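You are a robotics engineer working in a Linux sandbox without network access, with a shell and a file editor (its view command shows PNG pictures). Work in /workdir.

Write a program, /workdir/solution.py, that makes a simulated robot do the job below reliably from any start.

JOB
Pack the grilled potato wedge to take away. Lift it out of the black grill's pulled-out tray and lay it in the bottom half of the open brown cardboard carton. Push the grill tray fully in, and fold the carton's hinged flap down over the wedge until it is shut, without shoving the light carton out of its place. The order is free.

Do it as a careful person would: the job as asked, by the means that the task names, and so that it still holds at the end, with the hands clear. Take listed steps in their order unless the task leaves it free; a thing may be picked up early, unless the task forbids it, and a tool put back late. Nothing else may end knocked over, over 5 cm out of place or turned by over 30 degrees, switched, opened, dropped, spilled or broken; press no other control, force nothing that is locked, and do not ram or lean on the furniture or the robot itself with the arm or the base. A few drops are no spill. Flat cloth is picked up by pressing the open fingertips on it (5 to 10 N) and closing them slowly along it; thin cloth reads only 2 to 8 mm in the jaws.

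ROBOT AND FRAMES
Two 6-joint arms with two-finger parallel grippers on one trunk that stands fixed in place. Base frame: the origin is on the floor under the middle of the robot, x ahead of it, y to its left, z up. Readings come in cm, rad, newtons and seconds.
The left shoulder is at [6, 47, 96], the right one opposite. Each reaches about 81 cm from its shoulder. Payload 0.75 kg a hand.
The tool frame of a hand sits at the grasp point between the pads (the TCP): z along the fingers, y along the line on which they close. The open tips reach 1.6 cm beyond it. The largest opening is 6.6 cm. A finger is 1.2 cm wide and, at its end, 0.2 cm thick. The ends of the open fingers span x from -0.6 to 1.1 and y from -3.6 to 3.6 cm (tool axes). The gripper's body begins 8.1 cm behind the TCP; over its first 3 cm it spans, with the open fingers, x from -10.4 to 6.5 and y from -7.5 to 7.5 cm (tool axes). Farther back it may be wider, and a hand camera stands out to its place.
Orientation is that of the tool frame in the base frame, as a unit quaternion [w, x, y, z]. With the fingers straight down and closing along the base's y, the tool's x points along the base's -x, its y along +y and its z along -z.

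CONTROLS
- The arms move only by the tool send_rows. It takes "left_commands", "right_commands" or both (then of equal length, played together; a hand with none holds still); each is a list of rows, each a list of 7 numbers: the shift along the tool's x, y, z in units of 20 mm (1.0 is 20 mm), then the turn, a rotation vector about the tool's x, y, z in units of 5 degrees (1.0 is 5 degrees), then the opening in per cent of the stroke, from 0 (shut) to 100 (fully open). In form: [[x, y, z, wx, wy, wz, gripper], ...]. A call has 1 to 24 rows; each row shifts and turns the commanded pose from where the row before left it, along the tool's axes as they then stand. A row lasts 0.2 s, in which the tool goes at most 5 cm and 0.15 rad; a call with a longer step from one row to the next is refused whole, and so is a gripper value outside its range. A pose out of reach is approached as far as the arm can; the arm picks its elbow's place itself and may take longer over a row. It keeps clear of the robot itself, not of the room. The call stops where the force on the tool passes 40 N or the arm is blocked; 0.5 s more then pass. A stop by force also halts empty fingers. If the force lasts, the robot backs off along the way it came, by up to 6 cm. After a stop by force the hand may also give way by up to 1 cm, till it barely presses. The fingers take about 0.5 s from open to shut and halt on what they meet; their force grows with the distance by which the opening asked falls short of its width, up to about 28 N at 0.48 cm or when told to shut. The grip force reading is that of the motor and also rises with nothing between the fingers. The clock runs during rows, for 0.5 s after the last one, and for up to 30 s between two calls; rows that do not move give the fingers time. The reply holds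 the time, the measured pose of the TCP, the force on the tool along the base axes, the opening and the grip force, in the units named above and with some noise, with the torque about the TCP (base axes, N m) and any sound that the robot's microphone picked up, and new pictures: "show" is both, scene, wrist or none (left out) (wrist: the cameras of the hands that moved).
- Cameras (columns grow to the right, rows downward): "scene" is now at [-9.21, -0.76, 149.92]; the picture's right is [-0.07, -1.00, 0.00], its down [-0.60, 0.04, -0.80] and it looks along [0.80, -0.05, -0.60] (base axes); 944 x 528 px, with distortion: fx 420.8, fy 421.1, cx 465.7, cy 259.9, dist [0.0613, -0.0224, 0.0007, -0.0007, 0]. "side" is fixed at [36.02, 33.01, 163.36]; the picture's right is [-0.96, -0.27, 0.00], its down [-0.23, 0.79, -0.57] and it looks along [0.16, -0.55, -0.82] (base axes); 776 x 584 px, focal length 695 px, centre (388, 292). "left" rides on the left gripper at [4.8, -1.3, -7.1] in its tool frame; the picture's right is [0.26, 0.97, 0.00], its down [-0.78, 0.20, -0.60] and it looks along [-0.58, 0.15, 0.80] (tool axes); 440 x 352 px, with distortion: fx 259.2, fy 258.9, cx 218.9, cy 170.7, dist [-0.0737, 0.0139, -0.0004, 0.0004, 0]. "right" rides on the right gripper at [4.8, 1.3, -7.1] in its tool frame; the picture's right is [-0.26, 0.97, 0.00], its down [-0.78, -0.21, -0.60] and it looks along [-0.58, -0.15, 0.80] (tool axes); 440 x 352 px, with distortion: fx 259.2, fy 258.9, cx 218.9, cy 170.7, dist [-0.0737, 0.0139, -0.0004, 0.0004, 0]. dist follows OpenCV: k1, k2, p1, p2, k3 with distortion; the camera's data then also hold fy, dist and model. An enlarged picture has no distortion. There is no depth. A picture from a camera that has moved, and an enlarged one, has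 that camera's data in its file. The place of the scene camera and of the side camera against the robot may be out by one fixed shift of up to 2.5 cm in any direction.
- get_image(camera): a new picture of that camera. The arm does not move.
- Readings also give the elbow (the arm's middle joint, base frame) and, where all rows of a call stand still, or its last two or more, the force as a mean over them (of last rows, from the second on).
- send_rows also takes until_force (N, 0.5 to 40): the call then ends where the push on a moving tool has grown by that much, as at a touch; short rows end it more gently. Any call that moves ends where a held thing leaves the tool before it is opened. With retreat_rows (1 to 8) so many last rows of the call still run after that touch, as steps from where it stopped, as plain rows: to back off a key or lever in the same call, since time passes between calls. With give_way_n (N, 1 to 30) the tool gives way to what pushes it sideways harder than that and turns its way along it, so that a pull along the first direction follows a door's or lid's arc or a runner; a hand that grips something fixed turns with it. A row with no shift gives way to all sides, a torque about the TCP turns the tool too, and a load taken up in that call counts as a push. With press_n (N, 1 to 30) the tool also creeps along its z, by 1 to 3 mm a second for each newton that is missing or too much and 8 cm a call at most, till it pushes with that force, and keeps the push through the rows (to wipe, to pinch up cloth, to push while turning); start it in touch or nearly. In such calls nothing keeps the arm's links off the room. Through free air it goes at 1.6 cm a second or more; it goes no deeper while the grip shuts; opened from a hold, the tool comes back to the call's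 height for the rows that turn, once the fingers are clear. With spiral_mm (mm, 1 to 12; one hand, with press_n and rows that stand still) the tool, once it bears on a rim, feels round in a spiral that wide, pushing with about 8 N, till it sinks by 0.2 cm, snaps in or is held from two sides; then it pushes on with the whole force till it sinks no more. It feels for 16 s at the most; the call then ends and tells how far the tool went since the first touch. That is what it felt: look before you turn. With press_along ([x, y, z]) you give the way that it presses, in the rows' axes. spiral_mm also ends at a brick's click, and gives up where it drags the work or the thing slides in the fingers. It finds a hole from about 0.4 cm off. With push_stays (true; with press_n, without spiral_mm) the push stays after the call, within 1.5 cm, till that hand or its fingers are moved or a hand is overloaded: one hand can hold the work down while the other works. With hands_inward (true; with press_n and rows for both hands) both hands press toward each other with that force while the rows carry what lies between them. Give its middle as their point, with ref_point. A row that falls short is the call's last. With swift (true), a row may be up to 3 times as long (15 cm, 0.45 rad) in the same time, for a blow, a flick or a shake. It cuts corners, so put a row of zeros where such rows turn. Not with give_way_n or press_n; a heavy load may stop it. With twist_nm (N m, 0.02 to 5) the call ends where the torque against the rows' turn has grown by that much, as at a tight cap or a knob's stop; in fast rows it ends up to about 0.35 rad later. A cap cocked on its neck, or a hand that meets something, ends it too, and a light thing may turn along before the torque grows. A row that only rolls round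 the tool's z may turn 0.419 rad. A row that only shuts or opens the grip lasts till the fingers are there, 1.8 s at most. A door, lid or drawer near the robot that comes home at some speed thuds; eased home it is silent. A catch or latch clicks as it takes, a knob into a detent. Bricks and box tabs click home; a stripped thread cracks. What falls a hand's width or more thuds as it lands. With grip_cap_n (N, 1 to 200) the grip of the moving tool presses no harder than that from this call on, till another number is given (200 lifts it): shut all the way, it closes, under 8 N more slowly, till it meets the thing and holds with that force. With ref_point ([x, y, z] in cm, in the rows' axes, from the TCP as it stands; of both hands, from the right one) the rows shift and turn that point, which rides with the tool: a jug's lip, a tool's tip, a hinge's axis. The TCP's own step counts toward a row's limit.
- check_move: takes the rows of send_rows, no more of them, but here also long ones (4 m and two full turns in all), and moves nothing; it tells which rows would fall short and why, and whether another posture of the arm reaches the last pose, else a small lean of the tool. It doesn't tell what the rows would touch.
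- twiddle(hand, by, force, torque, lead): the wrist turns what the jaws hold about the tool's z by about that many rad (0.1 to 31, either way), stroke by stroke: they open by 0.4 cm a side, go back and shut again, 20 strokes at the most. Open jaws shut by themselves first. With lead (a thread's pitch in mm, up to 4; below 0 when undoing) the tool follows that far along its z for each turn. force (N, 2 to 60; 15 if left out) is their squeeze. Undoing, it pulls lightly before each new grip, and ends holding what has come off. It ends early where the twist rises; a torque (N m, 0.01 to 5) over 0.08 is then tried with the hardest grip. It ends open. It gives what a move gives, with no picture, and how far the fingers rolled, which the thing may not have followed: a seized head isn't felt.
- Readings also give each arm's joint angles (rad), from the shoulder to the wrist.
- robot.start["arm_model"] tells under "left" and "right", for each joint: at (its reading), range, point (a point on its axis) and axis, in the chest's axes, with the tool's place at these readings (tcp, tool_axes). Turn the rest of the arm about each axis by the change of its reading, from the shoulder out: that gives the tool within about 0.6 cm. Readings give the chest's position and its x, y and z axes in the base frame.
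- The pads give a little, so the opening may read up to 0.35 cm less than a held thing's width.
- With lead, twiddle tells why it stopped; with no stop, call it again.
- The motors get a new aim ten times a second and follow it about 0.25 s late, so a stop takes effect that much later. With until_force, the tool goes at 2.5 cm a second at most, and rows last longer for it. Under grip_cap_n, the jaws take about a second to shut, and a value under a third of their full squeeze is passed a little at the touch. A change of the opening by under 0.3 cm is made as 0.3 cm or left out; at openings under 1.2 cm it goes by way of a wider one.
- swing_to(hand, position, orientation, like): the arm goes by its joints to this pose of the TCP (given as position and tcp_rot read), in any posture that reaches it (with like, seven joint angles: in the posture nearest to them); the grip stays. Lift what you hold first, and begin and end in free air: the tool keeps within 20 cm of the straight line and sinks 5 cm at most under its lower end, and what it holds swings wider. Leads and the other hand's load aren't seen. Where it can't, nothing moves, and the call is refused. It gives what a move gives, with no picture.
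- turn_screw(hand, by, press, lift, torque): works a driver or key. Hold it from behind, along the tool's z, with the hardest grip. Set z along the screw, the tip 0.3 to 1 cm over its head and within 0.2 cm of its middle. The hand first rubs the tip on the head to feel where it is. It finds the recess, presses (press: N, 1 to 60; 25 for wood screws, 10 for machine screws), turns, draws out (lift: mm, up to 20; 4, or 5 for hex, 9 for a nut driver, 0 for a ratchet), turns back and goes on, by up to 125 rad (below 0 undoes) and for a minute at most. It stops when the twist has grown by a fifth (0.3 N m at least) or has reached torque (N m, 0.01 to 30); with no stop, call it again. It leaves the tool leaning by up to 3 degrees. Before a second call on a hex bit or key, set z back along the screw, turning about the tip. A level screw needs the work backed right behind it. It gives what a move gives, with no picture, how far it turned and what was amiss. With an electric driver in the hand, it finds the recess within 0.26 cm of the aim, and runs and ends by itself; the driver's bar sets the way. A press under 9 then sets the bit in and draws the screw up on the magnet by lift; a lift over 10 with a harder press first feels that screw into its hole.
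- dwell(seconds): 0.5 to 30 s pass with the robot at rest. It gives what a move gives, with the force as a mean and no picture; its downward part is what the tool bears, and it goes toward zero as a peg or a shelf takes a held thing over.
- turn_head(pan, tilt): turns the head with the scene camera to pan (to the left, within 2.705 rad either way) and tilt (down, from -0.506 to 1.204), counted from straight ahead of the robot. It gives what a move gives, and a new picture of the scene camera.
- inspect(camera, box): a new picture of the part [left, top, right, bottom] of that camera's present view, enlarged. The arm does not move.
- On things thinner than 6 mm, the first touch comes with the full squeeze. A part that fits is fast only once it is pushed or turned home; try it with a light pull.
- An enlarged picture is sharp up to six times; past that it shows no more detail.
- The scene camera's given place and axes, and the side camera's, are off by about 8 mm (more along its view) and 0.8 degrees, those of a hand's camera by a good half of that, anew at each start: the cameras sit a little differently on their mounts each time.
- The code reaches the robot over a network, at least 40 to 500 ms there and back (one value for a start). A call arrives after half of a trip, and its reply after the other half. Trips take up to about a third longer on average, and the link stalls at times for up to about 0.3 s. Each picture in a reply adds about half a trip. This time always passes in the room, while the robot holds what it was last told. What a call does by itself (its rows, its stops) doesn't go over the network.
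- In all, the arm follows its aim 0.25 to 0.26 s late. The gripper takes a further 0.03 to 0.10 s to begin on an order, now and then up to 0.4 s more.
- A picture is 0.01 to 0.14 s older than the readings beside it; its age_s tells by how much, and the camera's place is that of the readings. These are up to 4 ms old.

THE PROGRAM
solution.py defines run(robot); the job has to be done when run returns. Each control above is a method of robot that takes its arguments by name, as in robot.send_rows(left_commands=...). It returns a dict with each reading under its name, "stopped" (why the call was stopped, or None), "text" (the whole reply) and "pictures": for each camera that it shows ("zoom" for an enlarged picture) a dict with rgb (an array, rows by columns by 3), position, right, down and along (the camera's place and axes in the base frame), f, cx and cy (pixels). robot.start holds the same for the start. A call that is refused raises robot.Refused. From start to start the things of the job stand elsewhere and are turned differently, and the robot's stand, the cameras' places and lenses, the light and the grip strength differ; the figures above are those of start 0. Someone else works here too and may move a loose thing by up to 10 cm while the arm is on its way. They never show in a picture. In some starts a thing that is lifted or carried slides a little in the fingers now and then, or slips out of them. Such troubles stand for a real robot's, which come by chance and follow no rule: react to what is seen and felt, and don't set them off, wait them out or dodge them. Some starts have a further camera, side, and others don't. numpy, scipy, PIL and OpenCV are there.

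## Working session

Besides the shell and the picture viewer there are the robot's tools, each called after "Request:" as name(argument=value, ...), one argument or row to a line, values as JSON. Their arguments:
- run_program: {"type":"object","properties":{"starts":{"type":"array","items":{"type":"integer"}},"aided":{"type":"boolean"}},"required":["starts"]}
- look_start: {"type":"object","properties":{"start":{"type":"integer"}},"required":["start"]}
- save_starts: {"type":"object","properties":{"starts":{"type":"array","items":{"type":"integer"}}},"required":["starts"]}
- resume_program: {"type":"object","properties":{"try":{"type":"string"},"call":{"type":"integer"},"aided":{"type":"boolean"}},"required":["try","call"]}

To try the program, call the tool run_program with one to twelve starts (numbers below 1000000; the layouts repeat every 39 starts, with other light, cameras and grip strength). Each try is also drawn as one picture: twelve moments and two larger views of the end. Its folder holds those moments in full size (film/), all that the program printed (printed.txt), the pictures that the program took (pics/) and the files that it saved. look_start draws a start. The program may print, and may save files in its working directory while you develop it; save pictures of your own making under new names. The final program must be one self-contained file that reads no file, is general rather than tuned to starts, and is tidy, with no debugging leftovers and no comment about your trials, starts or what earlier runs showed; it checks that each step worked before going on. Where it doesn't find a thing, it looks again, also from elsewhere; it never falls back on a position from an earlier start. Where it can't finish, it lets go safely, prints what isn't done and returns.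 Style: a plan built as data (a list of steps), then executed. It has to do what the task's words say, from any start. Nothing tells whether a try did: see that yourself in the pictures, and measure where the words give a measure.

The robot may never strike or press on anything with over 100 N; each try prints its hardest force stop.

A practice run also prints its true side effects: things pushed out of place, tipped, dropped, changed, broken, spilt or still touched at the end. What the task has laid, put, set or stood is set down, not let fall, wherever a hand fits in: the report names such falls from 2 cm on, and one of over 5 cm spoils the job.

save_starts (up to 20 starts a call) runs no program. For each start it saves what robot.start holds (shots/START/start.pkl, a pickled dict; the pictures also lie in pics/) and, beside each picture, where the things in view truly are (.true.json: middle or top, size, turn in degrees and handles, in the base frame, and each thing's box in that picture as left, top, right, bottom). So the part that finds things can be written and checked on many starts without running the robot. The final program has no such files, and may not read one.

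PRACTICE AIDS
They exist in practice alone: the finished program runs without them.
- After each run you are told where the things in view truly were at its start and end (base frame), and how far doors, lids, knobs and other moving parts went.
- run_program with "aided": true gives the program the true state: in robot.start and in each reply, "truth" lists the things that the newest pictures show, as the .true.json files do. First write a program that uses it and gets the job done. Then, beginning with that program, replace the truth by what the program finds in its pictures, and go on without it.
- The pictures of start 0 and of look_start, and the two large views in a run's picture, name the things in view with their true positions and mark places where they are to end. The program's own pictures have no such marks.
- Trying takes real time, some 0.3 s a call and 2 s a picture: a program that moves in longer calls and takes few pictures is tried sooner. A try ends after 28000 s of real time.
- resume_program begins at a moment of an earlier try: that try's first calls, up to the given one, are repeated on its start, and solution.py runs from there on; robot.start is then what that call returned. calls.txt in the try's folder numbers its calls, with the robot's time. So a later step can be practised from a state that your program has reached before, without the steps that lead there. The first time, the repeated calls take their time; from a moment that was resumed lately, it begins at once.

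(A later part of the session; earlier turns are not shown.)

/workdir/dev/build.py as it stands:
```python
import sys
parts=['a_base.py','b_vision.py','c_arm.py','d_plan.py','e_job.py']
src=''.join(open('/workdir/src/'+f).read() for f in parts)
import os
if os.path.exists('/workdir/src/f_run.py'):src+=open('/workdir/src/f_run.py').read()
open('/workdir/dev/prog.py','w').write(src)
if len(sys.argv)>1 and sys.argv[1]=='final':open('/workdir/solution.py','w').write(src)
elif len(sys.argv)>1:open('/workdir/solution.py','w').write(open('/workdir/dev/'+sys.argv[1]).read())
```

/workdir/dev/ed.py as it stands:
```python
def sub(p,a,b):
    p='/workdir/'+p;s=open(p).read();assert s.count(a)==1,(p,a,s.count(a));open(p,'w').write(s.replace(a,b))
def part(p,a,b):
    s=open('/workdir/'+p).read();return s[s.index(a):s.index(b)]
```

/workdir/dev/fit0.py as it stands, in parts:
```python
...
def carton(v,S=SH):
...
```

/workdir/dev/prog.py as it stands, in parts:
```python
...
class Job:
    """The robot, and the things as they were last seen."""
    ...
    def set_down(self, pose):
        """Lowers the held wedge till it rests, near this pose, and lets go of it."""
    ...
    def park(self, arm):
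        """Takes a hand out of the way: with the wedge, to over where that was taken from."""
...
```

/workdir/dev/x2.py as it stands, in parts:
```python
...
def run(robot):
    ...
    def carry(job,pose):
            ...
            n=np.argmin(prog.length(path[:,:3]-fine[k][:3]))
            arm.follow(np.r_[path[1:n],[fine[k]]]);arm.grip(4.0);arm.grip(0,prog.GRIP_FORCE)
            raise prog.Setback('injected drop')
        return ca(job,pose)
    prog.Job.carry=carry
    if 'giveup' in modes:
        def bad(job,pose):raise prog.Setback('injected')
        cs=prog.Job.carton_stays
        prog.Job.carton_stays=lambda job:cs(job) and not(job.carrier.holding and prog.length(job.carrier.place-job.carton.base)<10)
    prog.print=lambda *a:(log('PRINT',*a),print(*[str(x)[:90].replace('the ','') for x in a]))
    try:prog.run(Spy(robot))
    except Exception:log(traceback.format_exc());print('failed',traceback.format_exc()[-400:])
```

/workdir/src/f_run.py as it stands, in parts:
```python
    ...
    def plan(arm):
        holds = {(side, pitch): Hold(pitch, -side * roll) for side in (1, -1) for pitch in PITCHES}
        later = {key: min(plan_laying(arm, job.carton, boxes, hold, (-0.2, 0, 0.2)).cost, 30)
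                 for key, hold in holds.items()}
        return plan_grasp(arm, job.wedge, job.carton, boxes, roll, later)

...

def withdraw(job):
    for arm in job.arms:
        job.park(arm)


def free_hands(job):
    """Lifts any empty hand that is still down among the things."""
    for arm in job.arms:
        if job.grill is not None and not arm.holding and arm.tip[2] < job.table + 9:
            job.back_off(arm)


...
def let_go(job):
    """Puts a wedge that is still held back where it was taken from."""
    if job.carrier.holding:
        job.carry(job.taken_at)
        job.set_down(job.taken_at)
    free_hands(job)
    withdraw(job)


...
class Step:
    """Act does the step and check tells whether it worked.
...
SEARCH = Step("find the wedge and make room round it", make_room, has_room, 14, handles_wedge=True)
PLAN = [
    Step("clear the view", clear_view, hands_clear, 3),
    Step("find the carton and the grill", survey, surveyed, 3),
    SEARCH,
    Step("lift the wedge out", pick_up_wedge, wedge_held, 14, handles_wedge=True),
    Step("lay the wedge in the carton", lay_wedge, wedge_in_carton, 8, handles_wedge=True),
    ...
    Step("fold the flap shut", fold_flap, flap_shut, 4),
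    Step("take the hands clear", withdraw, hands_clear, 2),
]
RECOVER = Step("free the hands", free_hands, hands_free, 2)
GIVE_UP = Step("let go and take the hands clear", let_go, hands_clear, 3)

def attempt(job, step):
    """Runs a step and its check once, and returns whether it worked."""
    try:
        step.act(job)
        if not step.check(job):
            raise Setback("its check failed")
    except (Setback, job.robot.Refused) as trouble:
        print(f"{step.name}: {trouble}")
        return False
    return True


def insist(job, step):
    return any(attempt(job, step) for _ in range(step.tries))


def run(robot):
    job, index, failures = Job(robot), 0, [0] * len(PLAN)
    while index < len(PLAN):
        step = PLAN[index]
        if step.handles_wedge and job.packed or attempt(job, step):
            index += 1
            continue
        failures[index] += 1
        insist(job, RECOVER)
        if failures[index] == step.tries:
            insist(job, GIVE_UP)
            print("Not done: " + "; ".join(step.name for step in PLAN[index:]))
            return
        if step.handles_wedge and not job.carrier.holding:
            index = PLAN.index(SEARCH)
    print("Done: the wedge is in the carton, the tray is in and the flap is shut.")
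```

```bash
cd /workdir && grep -n -E "PRINT|INJECT|plan_grasp|plan_catch|> feel|seen_again" runs/029_start14/log.txt | cut -c1-200 | tail -75; grep -B6 -A3 "PRINT l" runs/029_start14/log.txt | grep "#" | cut -c1-220
```

```text
64:> seen_again Wedge([ 46.43 -21.1   81.36], 0.27, 5.99) [0.0s]
75:> feel -0.21 [0.0s]
89:> plan_grasp (Move([ 40.82 -26.92  83.25   0.33   0.07  -0.2 ], [0. 0. 1.], 0.000, 0.082), Hold(0.000, -0.21, 0.000)) [0.1s]
92:> plan_grasp (Move([ 40.82 -26.92  83.25   0.33   0.07  -0.2 ], [0. 0. 1.], 0.000, 0.083), Hold(0.000, -0.21, 0.000)) [0.2s]
98:> seen_again Wedge([ 40.78 -27.2   81.36], 0.31, 5.94) [0.0s]
104:> seen_again Wedge([ 40.46 -27.34  81.36], 0.34, 6.36) [0.0s]
108:> seen_again Wedge([ 40.39 -27.33  81.36], 0.34, 6.31) [0.0s]
120:> feel -0.057 [0.0s]
130:INJECT drop2
136:PRINT lay the wedge in the carton: injected drop
158:> plan_grasp (Move([29.82 -9.05 81.4   0.22  0.78 -0.05], [-0.7   0.04  0.71], 0.75, 18.19), Hold(0.75, -0.21, -1.30)) [0.2s]
159:> plan_grasp (Move([29.82 -9.05 81.4   0.22  0.78 -0.05], [-0.7   0.04  0.71], 0.75, 18.24), Hold(0.75, -0.21, -1.30)) [0.1s]
187:> feel 3.09 [0.1s]
214:> plan_grasp (Move([29.36 -9.03 81.4   0.19  0.78 -0.06], [-0.7   0.06  0.71], 0.37, 8.38), Hold(0.75, -0.21, -1.30)) [0.2s]
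215:> plan_grasp (Move([29.36 -9.03 81.4   0.19  0.78 -0.06], [-0.7   0.06  0.71], 0.37, 8.38), Hold(0.75, -0.21, -1.30)) [0.1s]
216:> plan_catch (Move([29.79 -9.65 81.39 -0.01  0.44  0.15], [-0.43 -0.14  0.89], 0.133, 3.12), Hold(0.44, 0.150, -1.50)) [1.2s]
221:> seen_again Wedge([31.03 -9.03 79.36], 0.41, 6.68) [0.0s]
227:> seen_again Wedge([31.01 -9.06 79.36], 0.42, 6.46) [0.0s]
231:> seen_again Wedge([30.94 -9.16 79.36], 0.36, 6.22) [0.0s]
244:> feel 0.089 [0.1s]
271:> plan_grasp (Move([ 28.99 -16.34  81.25   0.09  -0.02   0.21], [0. 0. 1.], 0.000, 0.106), Hold(0.000, 0.21, 0.000)) [0.2s]
274:> plan_grasp (Move([ 29.35 -16.4   81.42   0.09   0.12   0.27], [-0.15 -0.01  0.99], 0.000, 0.35), Hold(0.150, 0.26, 0.000)) [0.2s]
278:> seen_again Wedge([ 28.9  -16.36  79.36], -3.09, 6.83) [0.0s]
284:> seen_again Wedge([ 29.03 -16.41  79.36], -3.09, 7.02) [0.0s]
288:> seen_again Wedge([ 29.18 -16.44  79.36], -3.08, 6.99) [0.0s]
301:> feel -0.066 [0.1s]
304:PRINT lift the wedge out: the right arm was stopped: stopped in row 9 (right hand): the held thing left the tool; the commanded pose is now the measured one
326:> plan_grasp (Move([ 28.67 -15.71  81.25   3.21   0.01  -0.21], [0. 0. 1.], 0.000, 0.43), Hold(0.000, 0.21, 0.000)) [0.2s]
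327:> plan_grasp (Move([ 28.67 -15.71  81.25   3.21   0.01  -0.21], [0. 0. 1.], 0.000, 0.43), Hold(0.000, 0.21, 0.000)) [0.2s]
330:> plan_grasp (Move([ 28.67 -15.71  81.25   3.21   0.01  -0.21], [0. 0. 1.], 0.000, 0.43), Hold(0.000, 0.21, 0.000)) [0.2s]
333:> plan_grasp (Move([ 29.03 -15.73  81.23   3.21   0.16  -0.17], [-0.15 -0.01  0.99], 0.000, 0.48), Hold(-0.150, 0.180, 0.000)) [0.2s]
338:> seen_again Wedge([ 28.72 -16.3   79.36], 0.065, 6.88) [0.0s]
344:> seen_again Wedge([ 28.69 -16.37  79.36], 0.065, 6.98) [0.0s]
348:> seen_again Wedge([ 28.59 -16.36  79.36], 0.069, 7.11) [0.0s]
361:> feel 0.044 [0.1s]
374:PRINT lay the wedge in the carton: the right arm was stopped: stopped in row 5 (right hand): the held thing left the tool; the commanded pose is now the measured one
397:> plan_grasp (Move([ 29.3  -14.08  81.25   3.22   0.02  -0.21], [0. 0. 1.], 0.000, 0.43), Hold(0.000, 0.21, 0.000)) [0.1s]
398:> plan_grasp (Move([ 29.3  -14.08  81.25   3.22   0.02  -0.21], [0. 0. 1.], 0.000, 0.43), Hold(0.000, 0.21, 0.000)) [0.1s]
401:> plan_grasp (Move([ 29.3  -14.08  81.25   3.22   0.02  -0.21], [0. 0. 1.], 0.000, 0.43), Hold(0.000, 0.21, 0.000)) [0.2s]
404:> plan_grasp (Move([ 29.99 -13.97  81.46   0.08   0.32  -0.21], [-0.29 -0.02  0.96], 0.000, 0.49), Hold(0.30, -0.23, 0.000)) [0.2s]
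408:> seen_again Wedge([ 30.23 -14.71  79.36], 0.048, 6.05) [0.0s]
414:> seen_again Wedge([ 30.15 -14.72  79.36], 0.051, 6.54) [0.0s]
418:> seen_again Wedge([ 30.11 -14.72  79.36], 0.058, 6.91) [0.0s]
431:> feel 0.001 [0.1s]
443:PRINT lay the wedge in the carton: the right arm was stopped: stopped in row 3 (right hand): the held thing left the tool; the commanded pose is now the measured one
465:> plan_grasp (Move([ 30.   -13.53  81.25   2.94  -0.04  -0.21], [0. 0. 1.], 0.000, 0.39), Hold(0.000, 0.21, 0.000)) [0.2s]
466:> plan_grasp (Move([ 30.   -13.53  81.25   2.94  -0.04  -0.21], [0. 0. 1.], 0.000, 0.39), Hold(0.000, 0.21, 0.000)) [0.2s]
469:> plan_grasp (Move([ 30.   -13.53  81.25   2.94  -0.04  -0.21], [0. 0. 1.], 0.000, 0.39), Hold(0.000, 0.21, 0.000)) [0.2s]
472:> plan_grasp (Move([ 29.68 -13.3   81.46   2.94  -0.21  -0.26], [ 0.15 -0.03  0.99], 0.000, 0.86), Hold(0.150, 0.30, 0.000)) [0.1s]
477:> seen_again Wedge([ 29.93 -13.9   79.36], -0.20, 6.66) [0.0s]
483:> seen_again Wedge([ 29.85 -13.95  79.36], -0.21, 6.75) [0.0s]
487:> seen_again Wedge([ 29.81 -13.92  79.36], -0.22, 6.83) [0.0s]
499:> feel -0.037 [0.0s]
502:PRINT lift the wedge out: the right arm was stopped: stopped in row 8 (right hand): the held thing left the tool; the commanded pose is now the measured one
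526:> plan_grasp (Move([ 29.9  -14.04  81.25  -0.14   0.03   0.21], [0. 0. 1.], 0.000, 0.174), Hold(0.000, 0.21, 0.000)) [0.2s]
527:> plan_grasp (Move([ 29.9  -14.04  81.25  -0.14   0.03   0.21], [0. 0. 1.], 0.000, 0.174), Hold(0.000, 0.21, 0.000)) [0.2s]
530:> plan_grasp (Move([ 29.9  -14.04  81.25  -0.14   0.03   0.21], [0. 0. 1.], 0.000, 0.174), Hold(0.000, 0.21, 0.000)) [0.2s]
533:> plan_grasp (Move([ 30.26 -13.99  81.27  -0.14   0.17   0.12], [-0.15  0.02  0.99], 0.000, 0.36), Hold(0.150, 0.140, 0.000)) [0.2s]
538:> seen_again Wedge([ 30.24 -13.87  79.36], 2.97, 6.78) [0.0s]
544:> seen_again Wedge([ 30.35 -13.93  79.36], 2.97, 6.84) [0.0s]
548:> seen_again Wedge([ 30.43 -13.93  79.36], 2.97, 6.87) [0.0s]
560:> feel 0.006 [0.0s]
563:PRINT lift the wedge out: the right arm was stopped: stopped in row 8 (right hand): the held thing left the tool; the commanded pose is now the measured one
586:> plan_grasp (Move([ 30.26 -13.15  81.25   3.    -0.03  -0.21], [0. 0. 1.], 0.000, 0.40), Hold(0.000, 0.21, 0.000)) [0.2s]
587:> plan_grasp (Move([ 30.26 -13.15  81.25   3.    -0.03  -0.21], [0. 0. 1.], 0.000, 0.40), Hold(0.000, 0.21, 0.000)) [0.2s]
590:> plan_grasp (Move([ 30.26 -13.15  81.25   3.    -0.03  -0.21], [0. 0. 1.], 0.000, 0.40), Hold(0.000, 0.21, 0.000)) [0.2s]
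593:> plan_grasp (Move([ 29.91 -13.09  81.36   3.    -0.18  -0.19], [ 0.15 -0.02  0.99], 0.000, 0.47), Hold(0.150, 0.21, 0.000)) [0.1s]
599:> seen_again Wedge([ 30.17 -13.58  79.36], -0.140, 6.93) [0.0s]
605:> seen_again Wedge([ 30.   -13.58  79.36], -0.141, 7.06) [0.0s]
609:> seen_again Wedge([ 29.89 -13.56  79.36], -0.151, 7.16) [0.0s]
622:> feel 0.011 [0.0s]
643:> feel 0.70 [0.0s]
686:> feel 3.09 [0.1s]
727:> feel -0.24 [0.1s]
742:PRINT Done: the wedge is in the carton, the tray is in and the flap is shut.
  #76 110.9 r n3 [ 41.56 -27.71  88.67] F [-0. -1. -9.] w 1.37 5.7   wedge.centre=[41.7, -27.9, 87.6]
  #77 113.6 r n10 [ 32.27 -10.23  88.79] F [ -8. -14.  -1.] w 1.37 5.7   wedge.centre=[32.4, -10.2, 87.8]
  #78 114.9 r n2 [ 32.34 -10.06  88.79] F [-3. -5.  3.] w 3.96 0.0   wedge.centre=[32.2, -9.4, 80.6] floor.top=[37.0, -1.7, 80.2] floor.yaw=-120.0 x lid.now=110.4
  #79 119.0 r n6 [ 32.35 -10.02  88.78] F [-1. -3.  2.] w 0.0 0.0   wedge.centre=[32.1, -9.5, 80.6]
  #80 121.0 r n6 [32.25 -9.88 96.7 ] F [ 0. -1. -8.] w 0.0 0.1  
  #81 inspect
  #192 268.3 r n1 [ 31.03 -17.81  81.96] F [ 0.  1. 13.] w 2.7 0.2  
  #193 269.2 r n1 [ 31.04 -17.8   81.96] F [-1. -2. 18.] w 2.74 0.8  
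  #194 270.1 r n1 [ 31.02 -17.84  81.96] F [-0.  2. -3.] w 2.63 0.0  
  #195 272.9 r n6 [ 31.07 -17.9   82.01] F [-1. -0.  0.] w 1.37 5.5   wedge.centre=[29.7, -16.9, 80.6]
  #196 275.3 r n10 [ 30.76 -18.02  83.71] F [0. 2. 3.] w 0.0 16.1 stopped in row 9 (right hand): the held thing left the tool; the commanded pose is now the measured one ['stopped in row 9 (right hand): the held thing le
  #197 277.3 r n6 [ 30.67 -18.02  91.4 ] F [ -0.  -1. -10.] w 0.0 16.1   wedge.centre=[29.7, -16.7, 80.6]
  #198 inspect
  #234 inspect wedge.centre=[29.6, -16.7, 82.5]
  #235 330.5 r n3 [ 29.61 -16.95  86.16] F [  0.  -1. -10.] w 1.55 2.4   wedge.centre=[29.6, -16.7, 85.0]
  #236 332.6 r n8 [34.15 -8.03 86.44] F [ 6. 11.  2.] w 0.0 0.0 stopped in row 5 (right hand): the held thing left the tool; the commanded pose is now the measured one ['stopped in row 5 (right hand): the held thing left
  #237 334.5 r n6 [34.06 -7.97 94.82] F [-0. -1. -7.] w 0.0 0.0  
  #238 inspect
  #274 inspect wedge.centre=[30.0, -15.4, 82.8]
  #275 386.7 r n3 [ 30.93 -15.43  86.64] F [-1. -0.  1.] w 0.0 12.3 stopped in row 3 (right hand): the held thing left the tool; the commanded pose is now the measured one ['stopped in row 3 (right hand): the held thing 
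  #276 388.6 r n6 [ 30.83 -15.35  94.54] F [-2.  0. -8.] w 0.0 11.9   wedge.centre=[31.0, -14.4, 80.6]
  #277 inspect
  #306 428.0 r n1 [ 30.32 -14.08  82.16] F [3. 2. 7.] w 2.66 0.0  
  #307 428.9 r n1 [ 30.32 -14.07  82.15] F [ 2.  0. 10.] w 2.63 0.0  
  #308 429.8 r n1 [ 30.32 -14.07  82.16] F [-7. -8.  1.] w 2.66 0.0  
  #309 432.7 r n6 [ 30.37 -14.03  82.2 ] F [-6. -7.  1.] w 1.3 5.2   wedge.centre=[31.0, -14.2, 80.6]
  #310 435.4 r n10 [ 30.64 -14.12  83.84] F [-2. -2.  1.] w 0.0 25.9 stopped in row 8 (right hand): the held thing left the tool; the commanded pose is now the measured one ['stopped in row 8 (right hand): the held thing
  #311 437.4 r n6 [ 30.66 -14.03  92.08] F [-2. -1. -7.] w 0.0 26.0  
  #312 inspect
  #343 479.1 r n1 [ 32.27 -15.28  81.82] F [0. 0. 5.] w 2.7 0.1  
  #344 480.0 r n1 [ 32.33 -15.26  81.76] F [-0.  1. 12.] w 2.74 1.3  
  #345 480.9 r n1 [ 32.32 -15.26  81.76] F [0. 2. 3.] w 2.7 1.0  
  #346 483.6 r n6 [ 32.32 -15.28  81.77] F [-1. -2. -0.] w 1.55 4.8  
  #347 486.3 r n10 [ 32.07 -15.22  83.38] F [0. 2. 0.] w 0.0 18.3 stopped in row 8 (right hand): the held thing left the tool; the commanded pose is now the measured one ['stopped in row 8 (right hand): the held thing le
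  #348 488.3 r n6 [ 31.89 -15.11  91.22] F [-0. -1. -9.] w 0.0 18.7  
  #349 inspect
```

```bash
cd /workdir && grep -n -A14 "== lay_wedge" runs/029_start6/log.txt | cut -c1-200; grep -n -A14 "== lay_wedge" runs/029_start16/log.txt | cut -c1-200
```

```text
88:== lay_wedge
89-  #46 inspect wedge.centre=[38.5, -37.9, 84.8]
90-> carton_stays True [0.3s]
91-> plan_carry 20 [ 40.09 -38.53  90.98  -1.06  -0.19  -0.11] [ 48.04 -16.36  90.97  -0.77  -0.14  -0.15] [35.52 -4.94 90.97 -0.52 -0.11 -0.18] end [35.73 -4.62 80.22 -0.52 -0.11 -0.18] offset [ 1.56
92-  #47 67.1 r n6 [ 38.65 -37.31  92.64] F [  2.   0. -10.] w 1.36 4.4   wedge.centre=[38.5, -37.9, 91.5]
93-  #48 71.5 r n19 [33.82 -3.93 92.52] F [-4. -7. -2.] w 1.36 3.9   wedge.centre=[34.0, -4.6, 91.2]
94-  #49 inspect wedge.centre=[33.9, -4.6, 91.2]
95-> carton_stays True [0.2s]
96-  #50 74.1 r n8 [34.13 -3.66 83.51] F [1. 3. 5.] w 1.36 3.6   wedge.centre=[34.3, -4.3, 82.2]
97-  #51 74.9 r n1 [34.14 -3.64 83.07] F [4. 6. 5.] w 1.36 3.8   wedge.centre=[34.3, -4.3, 81.8]
98-  #52 75.9 r n1 [34.12 -3.64 82.92] F [3. 5. 3.] w 1.36 3.4   wedge.centre=[34.3, -4.3, 81.6]
99-  #53 76.9 r n1 [34.13 -3.63 82.85] F [2. 3. 5.] w 1.36 4.5  
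100-  #54 77.7 r n1 [34.07 -3.62 82.68] F [-2. -3.  4.] w 1.36 4.1   wedge.centre=[34.2, -4.3, 81.4]
101-  #55 78.6 r n1 [34.09 -3.59 82.56] F [-1. -0.  4.] w 1.36 4.0   wedge.centre=[34.2, -4.2, 81.3]
102-  #56 79.4 r n1 [34.09 -3.59 82.42] F [ 7. 10. 10.] w 1.36 3.8   wedge.centre=[34.2, -4.2, 81.1]
88:== lay_wedge
89-  #46 inspect
90-> carton_stays True [0.2s]
91-INJECT drop2
92-> plan_carry 18 [ 35.79 -34.78  84.93   1.23  -0.1    0.37] [ 37.13 -11.54  84.92   0.98  -0.01   0.36] [38.18  6.53 84.92  0.79  0.06  0.36] end [38.18  6.53 80.47  0.79  0.06  0.36] offset [ 1.33
93-  #47 61.6 r n2 [ 34.35 -33.76  86.34] F [ -0.   2. -10.] w 1.33 5.4   wedge.centre=[33.8, -34.0, 85.2]
94-  #48 64.1 r n12 [ 35.39 -17.3   86.86] F [-3. -2. -2.] w 0.0 2.2 stopped in row 7 (right hand): the held thing left the tool; the commanded pose is now the measured one ['stopped in row 7 (right h
95-PRINT lay the wedge in the carton: the right arm was stopped: stopped in row 7 (right hand): the held thing left the tool; the commanded pose is now the measured one
96-  #49 66.0 r n6 [ 35.27 -17.36  94.77] F [ 1.  1. -9.] w 0.0 2.2  
97-== make_room
98-  #50 inspect
99-> carton_stays True [0.2s]
100-  #51 67.2 r n1 [ 35.28 -17.36  94.86] F [ 0.  2. -8.] w 0.0 2.8  
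101-  #52 inspect
102-  #53 inspect
--
149:== lay_wedge
150-  #81 inspect
151-> carton_stays True [0.3s]
152-> plan_carry 16 [ 35.79 -28.35  84.93   1.13  -0.1    0.4 ] [37.19 -8.44 84.93  0.93 -0.02  0.4 ] [38.23  6.49 84.93  0.79  0.03  0.4 ] end [38.23  6.49 80.48  0.79  0.03  0.4 ] offset [ 1.33 -1.1
153-  #82 103.0 r n2 [ 34.32 -27.32  86.43] F [ -0.   1. -10.] w 1.29 5.2   wedge.centre=[33.8, -27.2, 85.3]
154-  #83 106.6 r n15 [36.78  7.88 86.93] F [-13. -22.  -0.] w 1.29 4.9   wedge.centre=[36.4, 7.6, 85.8]
155-  #84 inspect
156-> carton_stays True [0.3s]
157-  #85 108.5 r n4 [36.82  7.97 83.44] F [2. 4. 6.] w 1.29 4.6   wedge.centre=[36.4, 7.8, 82.3]
158-  #86 109.3 r n1 [36.77  7.92 83.1 ] F [-2. -2.  5.] w 1.29 4.9   wedge.centre=[36.3, 7.7, 82.0]
159-  #87 110.1 r n1 [36.78  7.96 82.98] F [1. 4. 5.] w 1.29 4.7   wedge.centre=[36.3, 7.7, 81.9]
160-  #88 110.9 r n1 [36.77  7.92 82.84] F [2. 4. 6.] w 1.29 4.1   wedge.centre=[36.3, 7.7, 81.7]
161-  #89 111.8 r n1 [36.78  7.92 82.59] F [3. 2. 5.] w 1.29 4.6   wedge.centre=[36.3, 7.7, 81.4]
162-  #90 112.6 r n1 [36.78  7.93 82.42] F [2. 4. 6.] w 1.29 4.7   wedge.centre=[36.3, 7.7, 81.3]
163-  #91 113.4 r n1 [36.81  7.92 82.27] F [2. 2. 6.] w 1.29 4.9   wedge.centre=[36.3, 7.7, 81.1]
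```

```bash
cd /workdir && python3 - <<'E'
import sys;sys.path.insert(0,'dev')
from ed import *
p='src/f_run.py'
sub(p,'''def withdraw(job):
    for arm in job.arms:
        job.park(arm)


''','')
sub(p,'''    """Puts a wedge that is still held back where it was taken from."""
    if job.carrier.holding:
        job.carry(job.taken_at)
        job.set_down(job.taken_at)
    free_hands(job)
    withdraw(job)
''','''    """Puts a wedge that is still held back where it was taken from, and parks both hands."""
    if job.carrier.holding:
        job.carry(job.taken_at)
        job.set_down(job.taken_at)
    free_hands(job)
    for arm in job.arms:
        job.park(arm)
''')
sub(p,'''    Step("take the hands clear", withdraw, hands_clear, 2),
''','')
sub(p,'''GIVE_UP = Step("let go and take the hands clear", let_go, hands_clear, 3)''','''FINISH = Step("let go and take the hands clear", let_go, hands_clear, 3)''')
sub(p,'''    except (Setback, job.robot.Refused) as trouble:''','''    except (Setback, job.robot.Refused, ValueError) as trouble:''')
s=open(p).read()
s=s[:s.index('def run(robot):')]+'''def execute(job, plan):
    """Works through the plan and returns the steps that are left undone."""
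    index, failures = 0, [0] * len(plan)
    while index < len(plan):
        step = plan[index]
        if step.handles_wedge and job.packed or attempt(job, step):
            index += 1
            continue
        failures[index] += 1
        insist(job, RECOVER)
        if failures[index] == step.tries:
            break
        if step.handles_wedge and not job.carrier.holding:
            index = plan.index(SEARCH)
    return plan[index:]


def run(robot):
    job = Job(robot)
    undone = execute(job, PLAN)
    if not insist(job, FINISH):
        undone.append(FINISH)
    if undone:
        print("Not done: " + "; ".join(step.name for step in undone))
    else:
        print("Done: the wedge is in the carton, the tray is in and the flap is shut.")
'''
open(p,'w').write(s)
sub('dev/x2.py','job.carton.base)<10)','job.carton.base)<16)')
E
echo '{"16":["giveup"]}' > dev/cfg.json
python3 dev/build.py x2.py
```

```text
(no output)
```

Request:
run_program(
  starts=[55],
  aided=true,
)

```text
start 55: the program ran to its end; ended at 162 s after 111 calls; force stops 0; side effects: none; picture: runs/030_start55/film.png
truly, at the start (base frame, cm): potato wedge middle [34.6, -33.6, 82.7], turned -111.0 degrees; burger box top [36.5, 6.9, 80.2], turned -26.0 degrees; grill tray middle [40.2, -35.2, 82.2], slid to 17.0 (shut 0.0, open 19.0); burger box lid middle [41.4, 17.1, 89.0], turned to 110.2 degrees (shut 0.0, open 165.0); burger box middle [36.5, 6.9, 81.8], turned -26.0 degrees; white cheese piece middle [38.0, 20.0, 81.5], turned -90.0 degrees; party grill middle [61.5, -34.0, 84.6], turned -86.0 degrees; pail lid middle [65.8, 13.4, 95.9], turned -90.0 degrees; waffle iron lid middle [63.2, -3.5, 86.5], turned to -0.0 degrees (shut 0.0,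 open 84.0); olive tongs arm middle [64.7, 18.5, 88.8], turned to -0.0 degrees (shut 0.0, open 7.0); waffle iron middle [62.8, -3.5, 83.0], turned -90.0 degrees; olive tongs middle [66.6, 20.4, 90.7], turned -85.0 degrees; olives pail middle [66.0, 16.8, 87.5], turned -28.0 degrees
truly, at the end (base frame, cm): potato wedge middle [34.1, -33.4, 82.7], turned -110.0 degrees; burger box top [36.5, 6.9, 80.2], turned -26.0 degrees; grill tray middle [40.3, -35.2, 82.2], slid to 16.92 (shut 0.0, open 19.0); burger box lid middle [41.4, 17.1, 89.0], turned to 110.2 degrees (shut 0.0, open 165.0); mince toast middle [43.0, 77.0, 97.8], turned -20.0 degrees; glass plate middle [43.0, 77.0, 96.7], turned -90.0 degrees; white cheese piece middle [38.0, 20.0, 81.5], turned -90.0 degrees; baking tray middle [53.5, 77.5, 96.2], turned 0.0 degrees; party grill middle [61.5, -34.0, 84.6], turned -86.0 degrees; grill switch middle [67.0, -54.7, 84.5], turned to -26.0 degrees (shut -26.0, open 26.0); roast peppers jar middle [62.2, 74.0, 136.6], turned -20.0 degrees
truly, parts that move: grill tray slides from 0 (shut) to 190 (open) mm: 170 at the start, 169.2 to 170 on the way, 169.2 at the end; burger box lid turns from 0 (shut) to 165 (open) degrees: 110.2 at the start, 110.2 to 110.2 on the way, 110.2 at the end; waffle iron lid turns from 0 (shut) to 84 (open) degrees: -0 at the start, -0 to -0 on the way, -0 at the end; olive tongs arm turns from 0 (shut) to 7 (open) degrees: -0 at the start, -0 to -0 on the way, -0 at the end; grill switch turns from -26 (shut) to 26 (open) degrees: -26 at the start, -26 to -26 on the way, -26 at the end
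16 {'giveup'}
lay wedge in carton: carton is no longer where it was seen
lay wedge in carton: carton is no longer where it was seen
lay wedge in carton: carton is no longer where it was seen
lay wedge in carton: carton is no longer where it was seen
lay wedge in carton: carton is no longer where it was seen
lay wedge in carton: carton is no longer where it was seen
lay wedge in carton: carton is no longer where it was seen
lay wedge in carton: carton is no longer where it was seen
Not done: lay wedge in carton; push tray in; fold flap shut
```

```bash
cd /workdir && python3 dev/build.py final && cp solution.py dev/final_v30.py && python3 -c "import solution; print('ok')" && wc solution.py
```

```text
ok
 1662  9455 77669 solution.py
```

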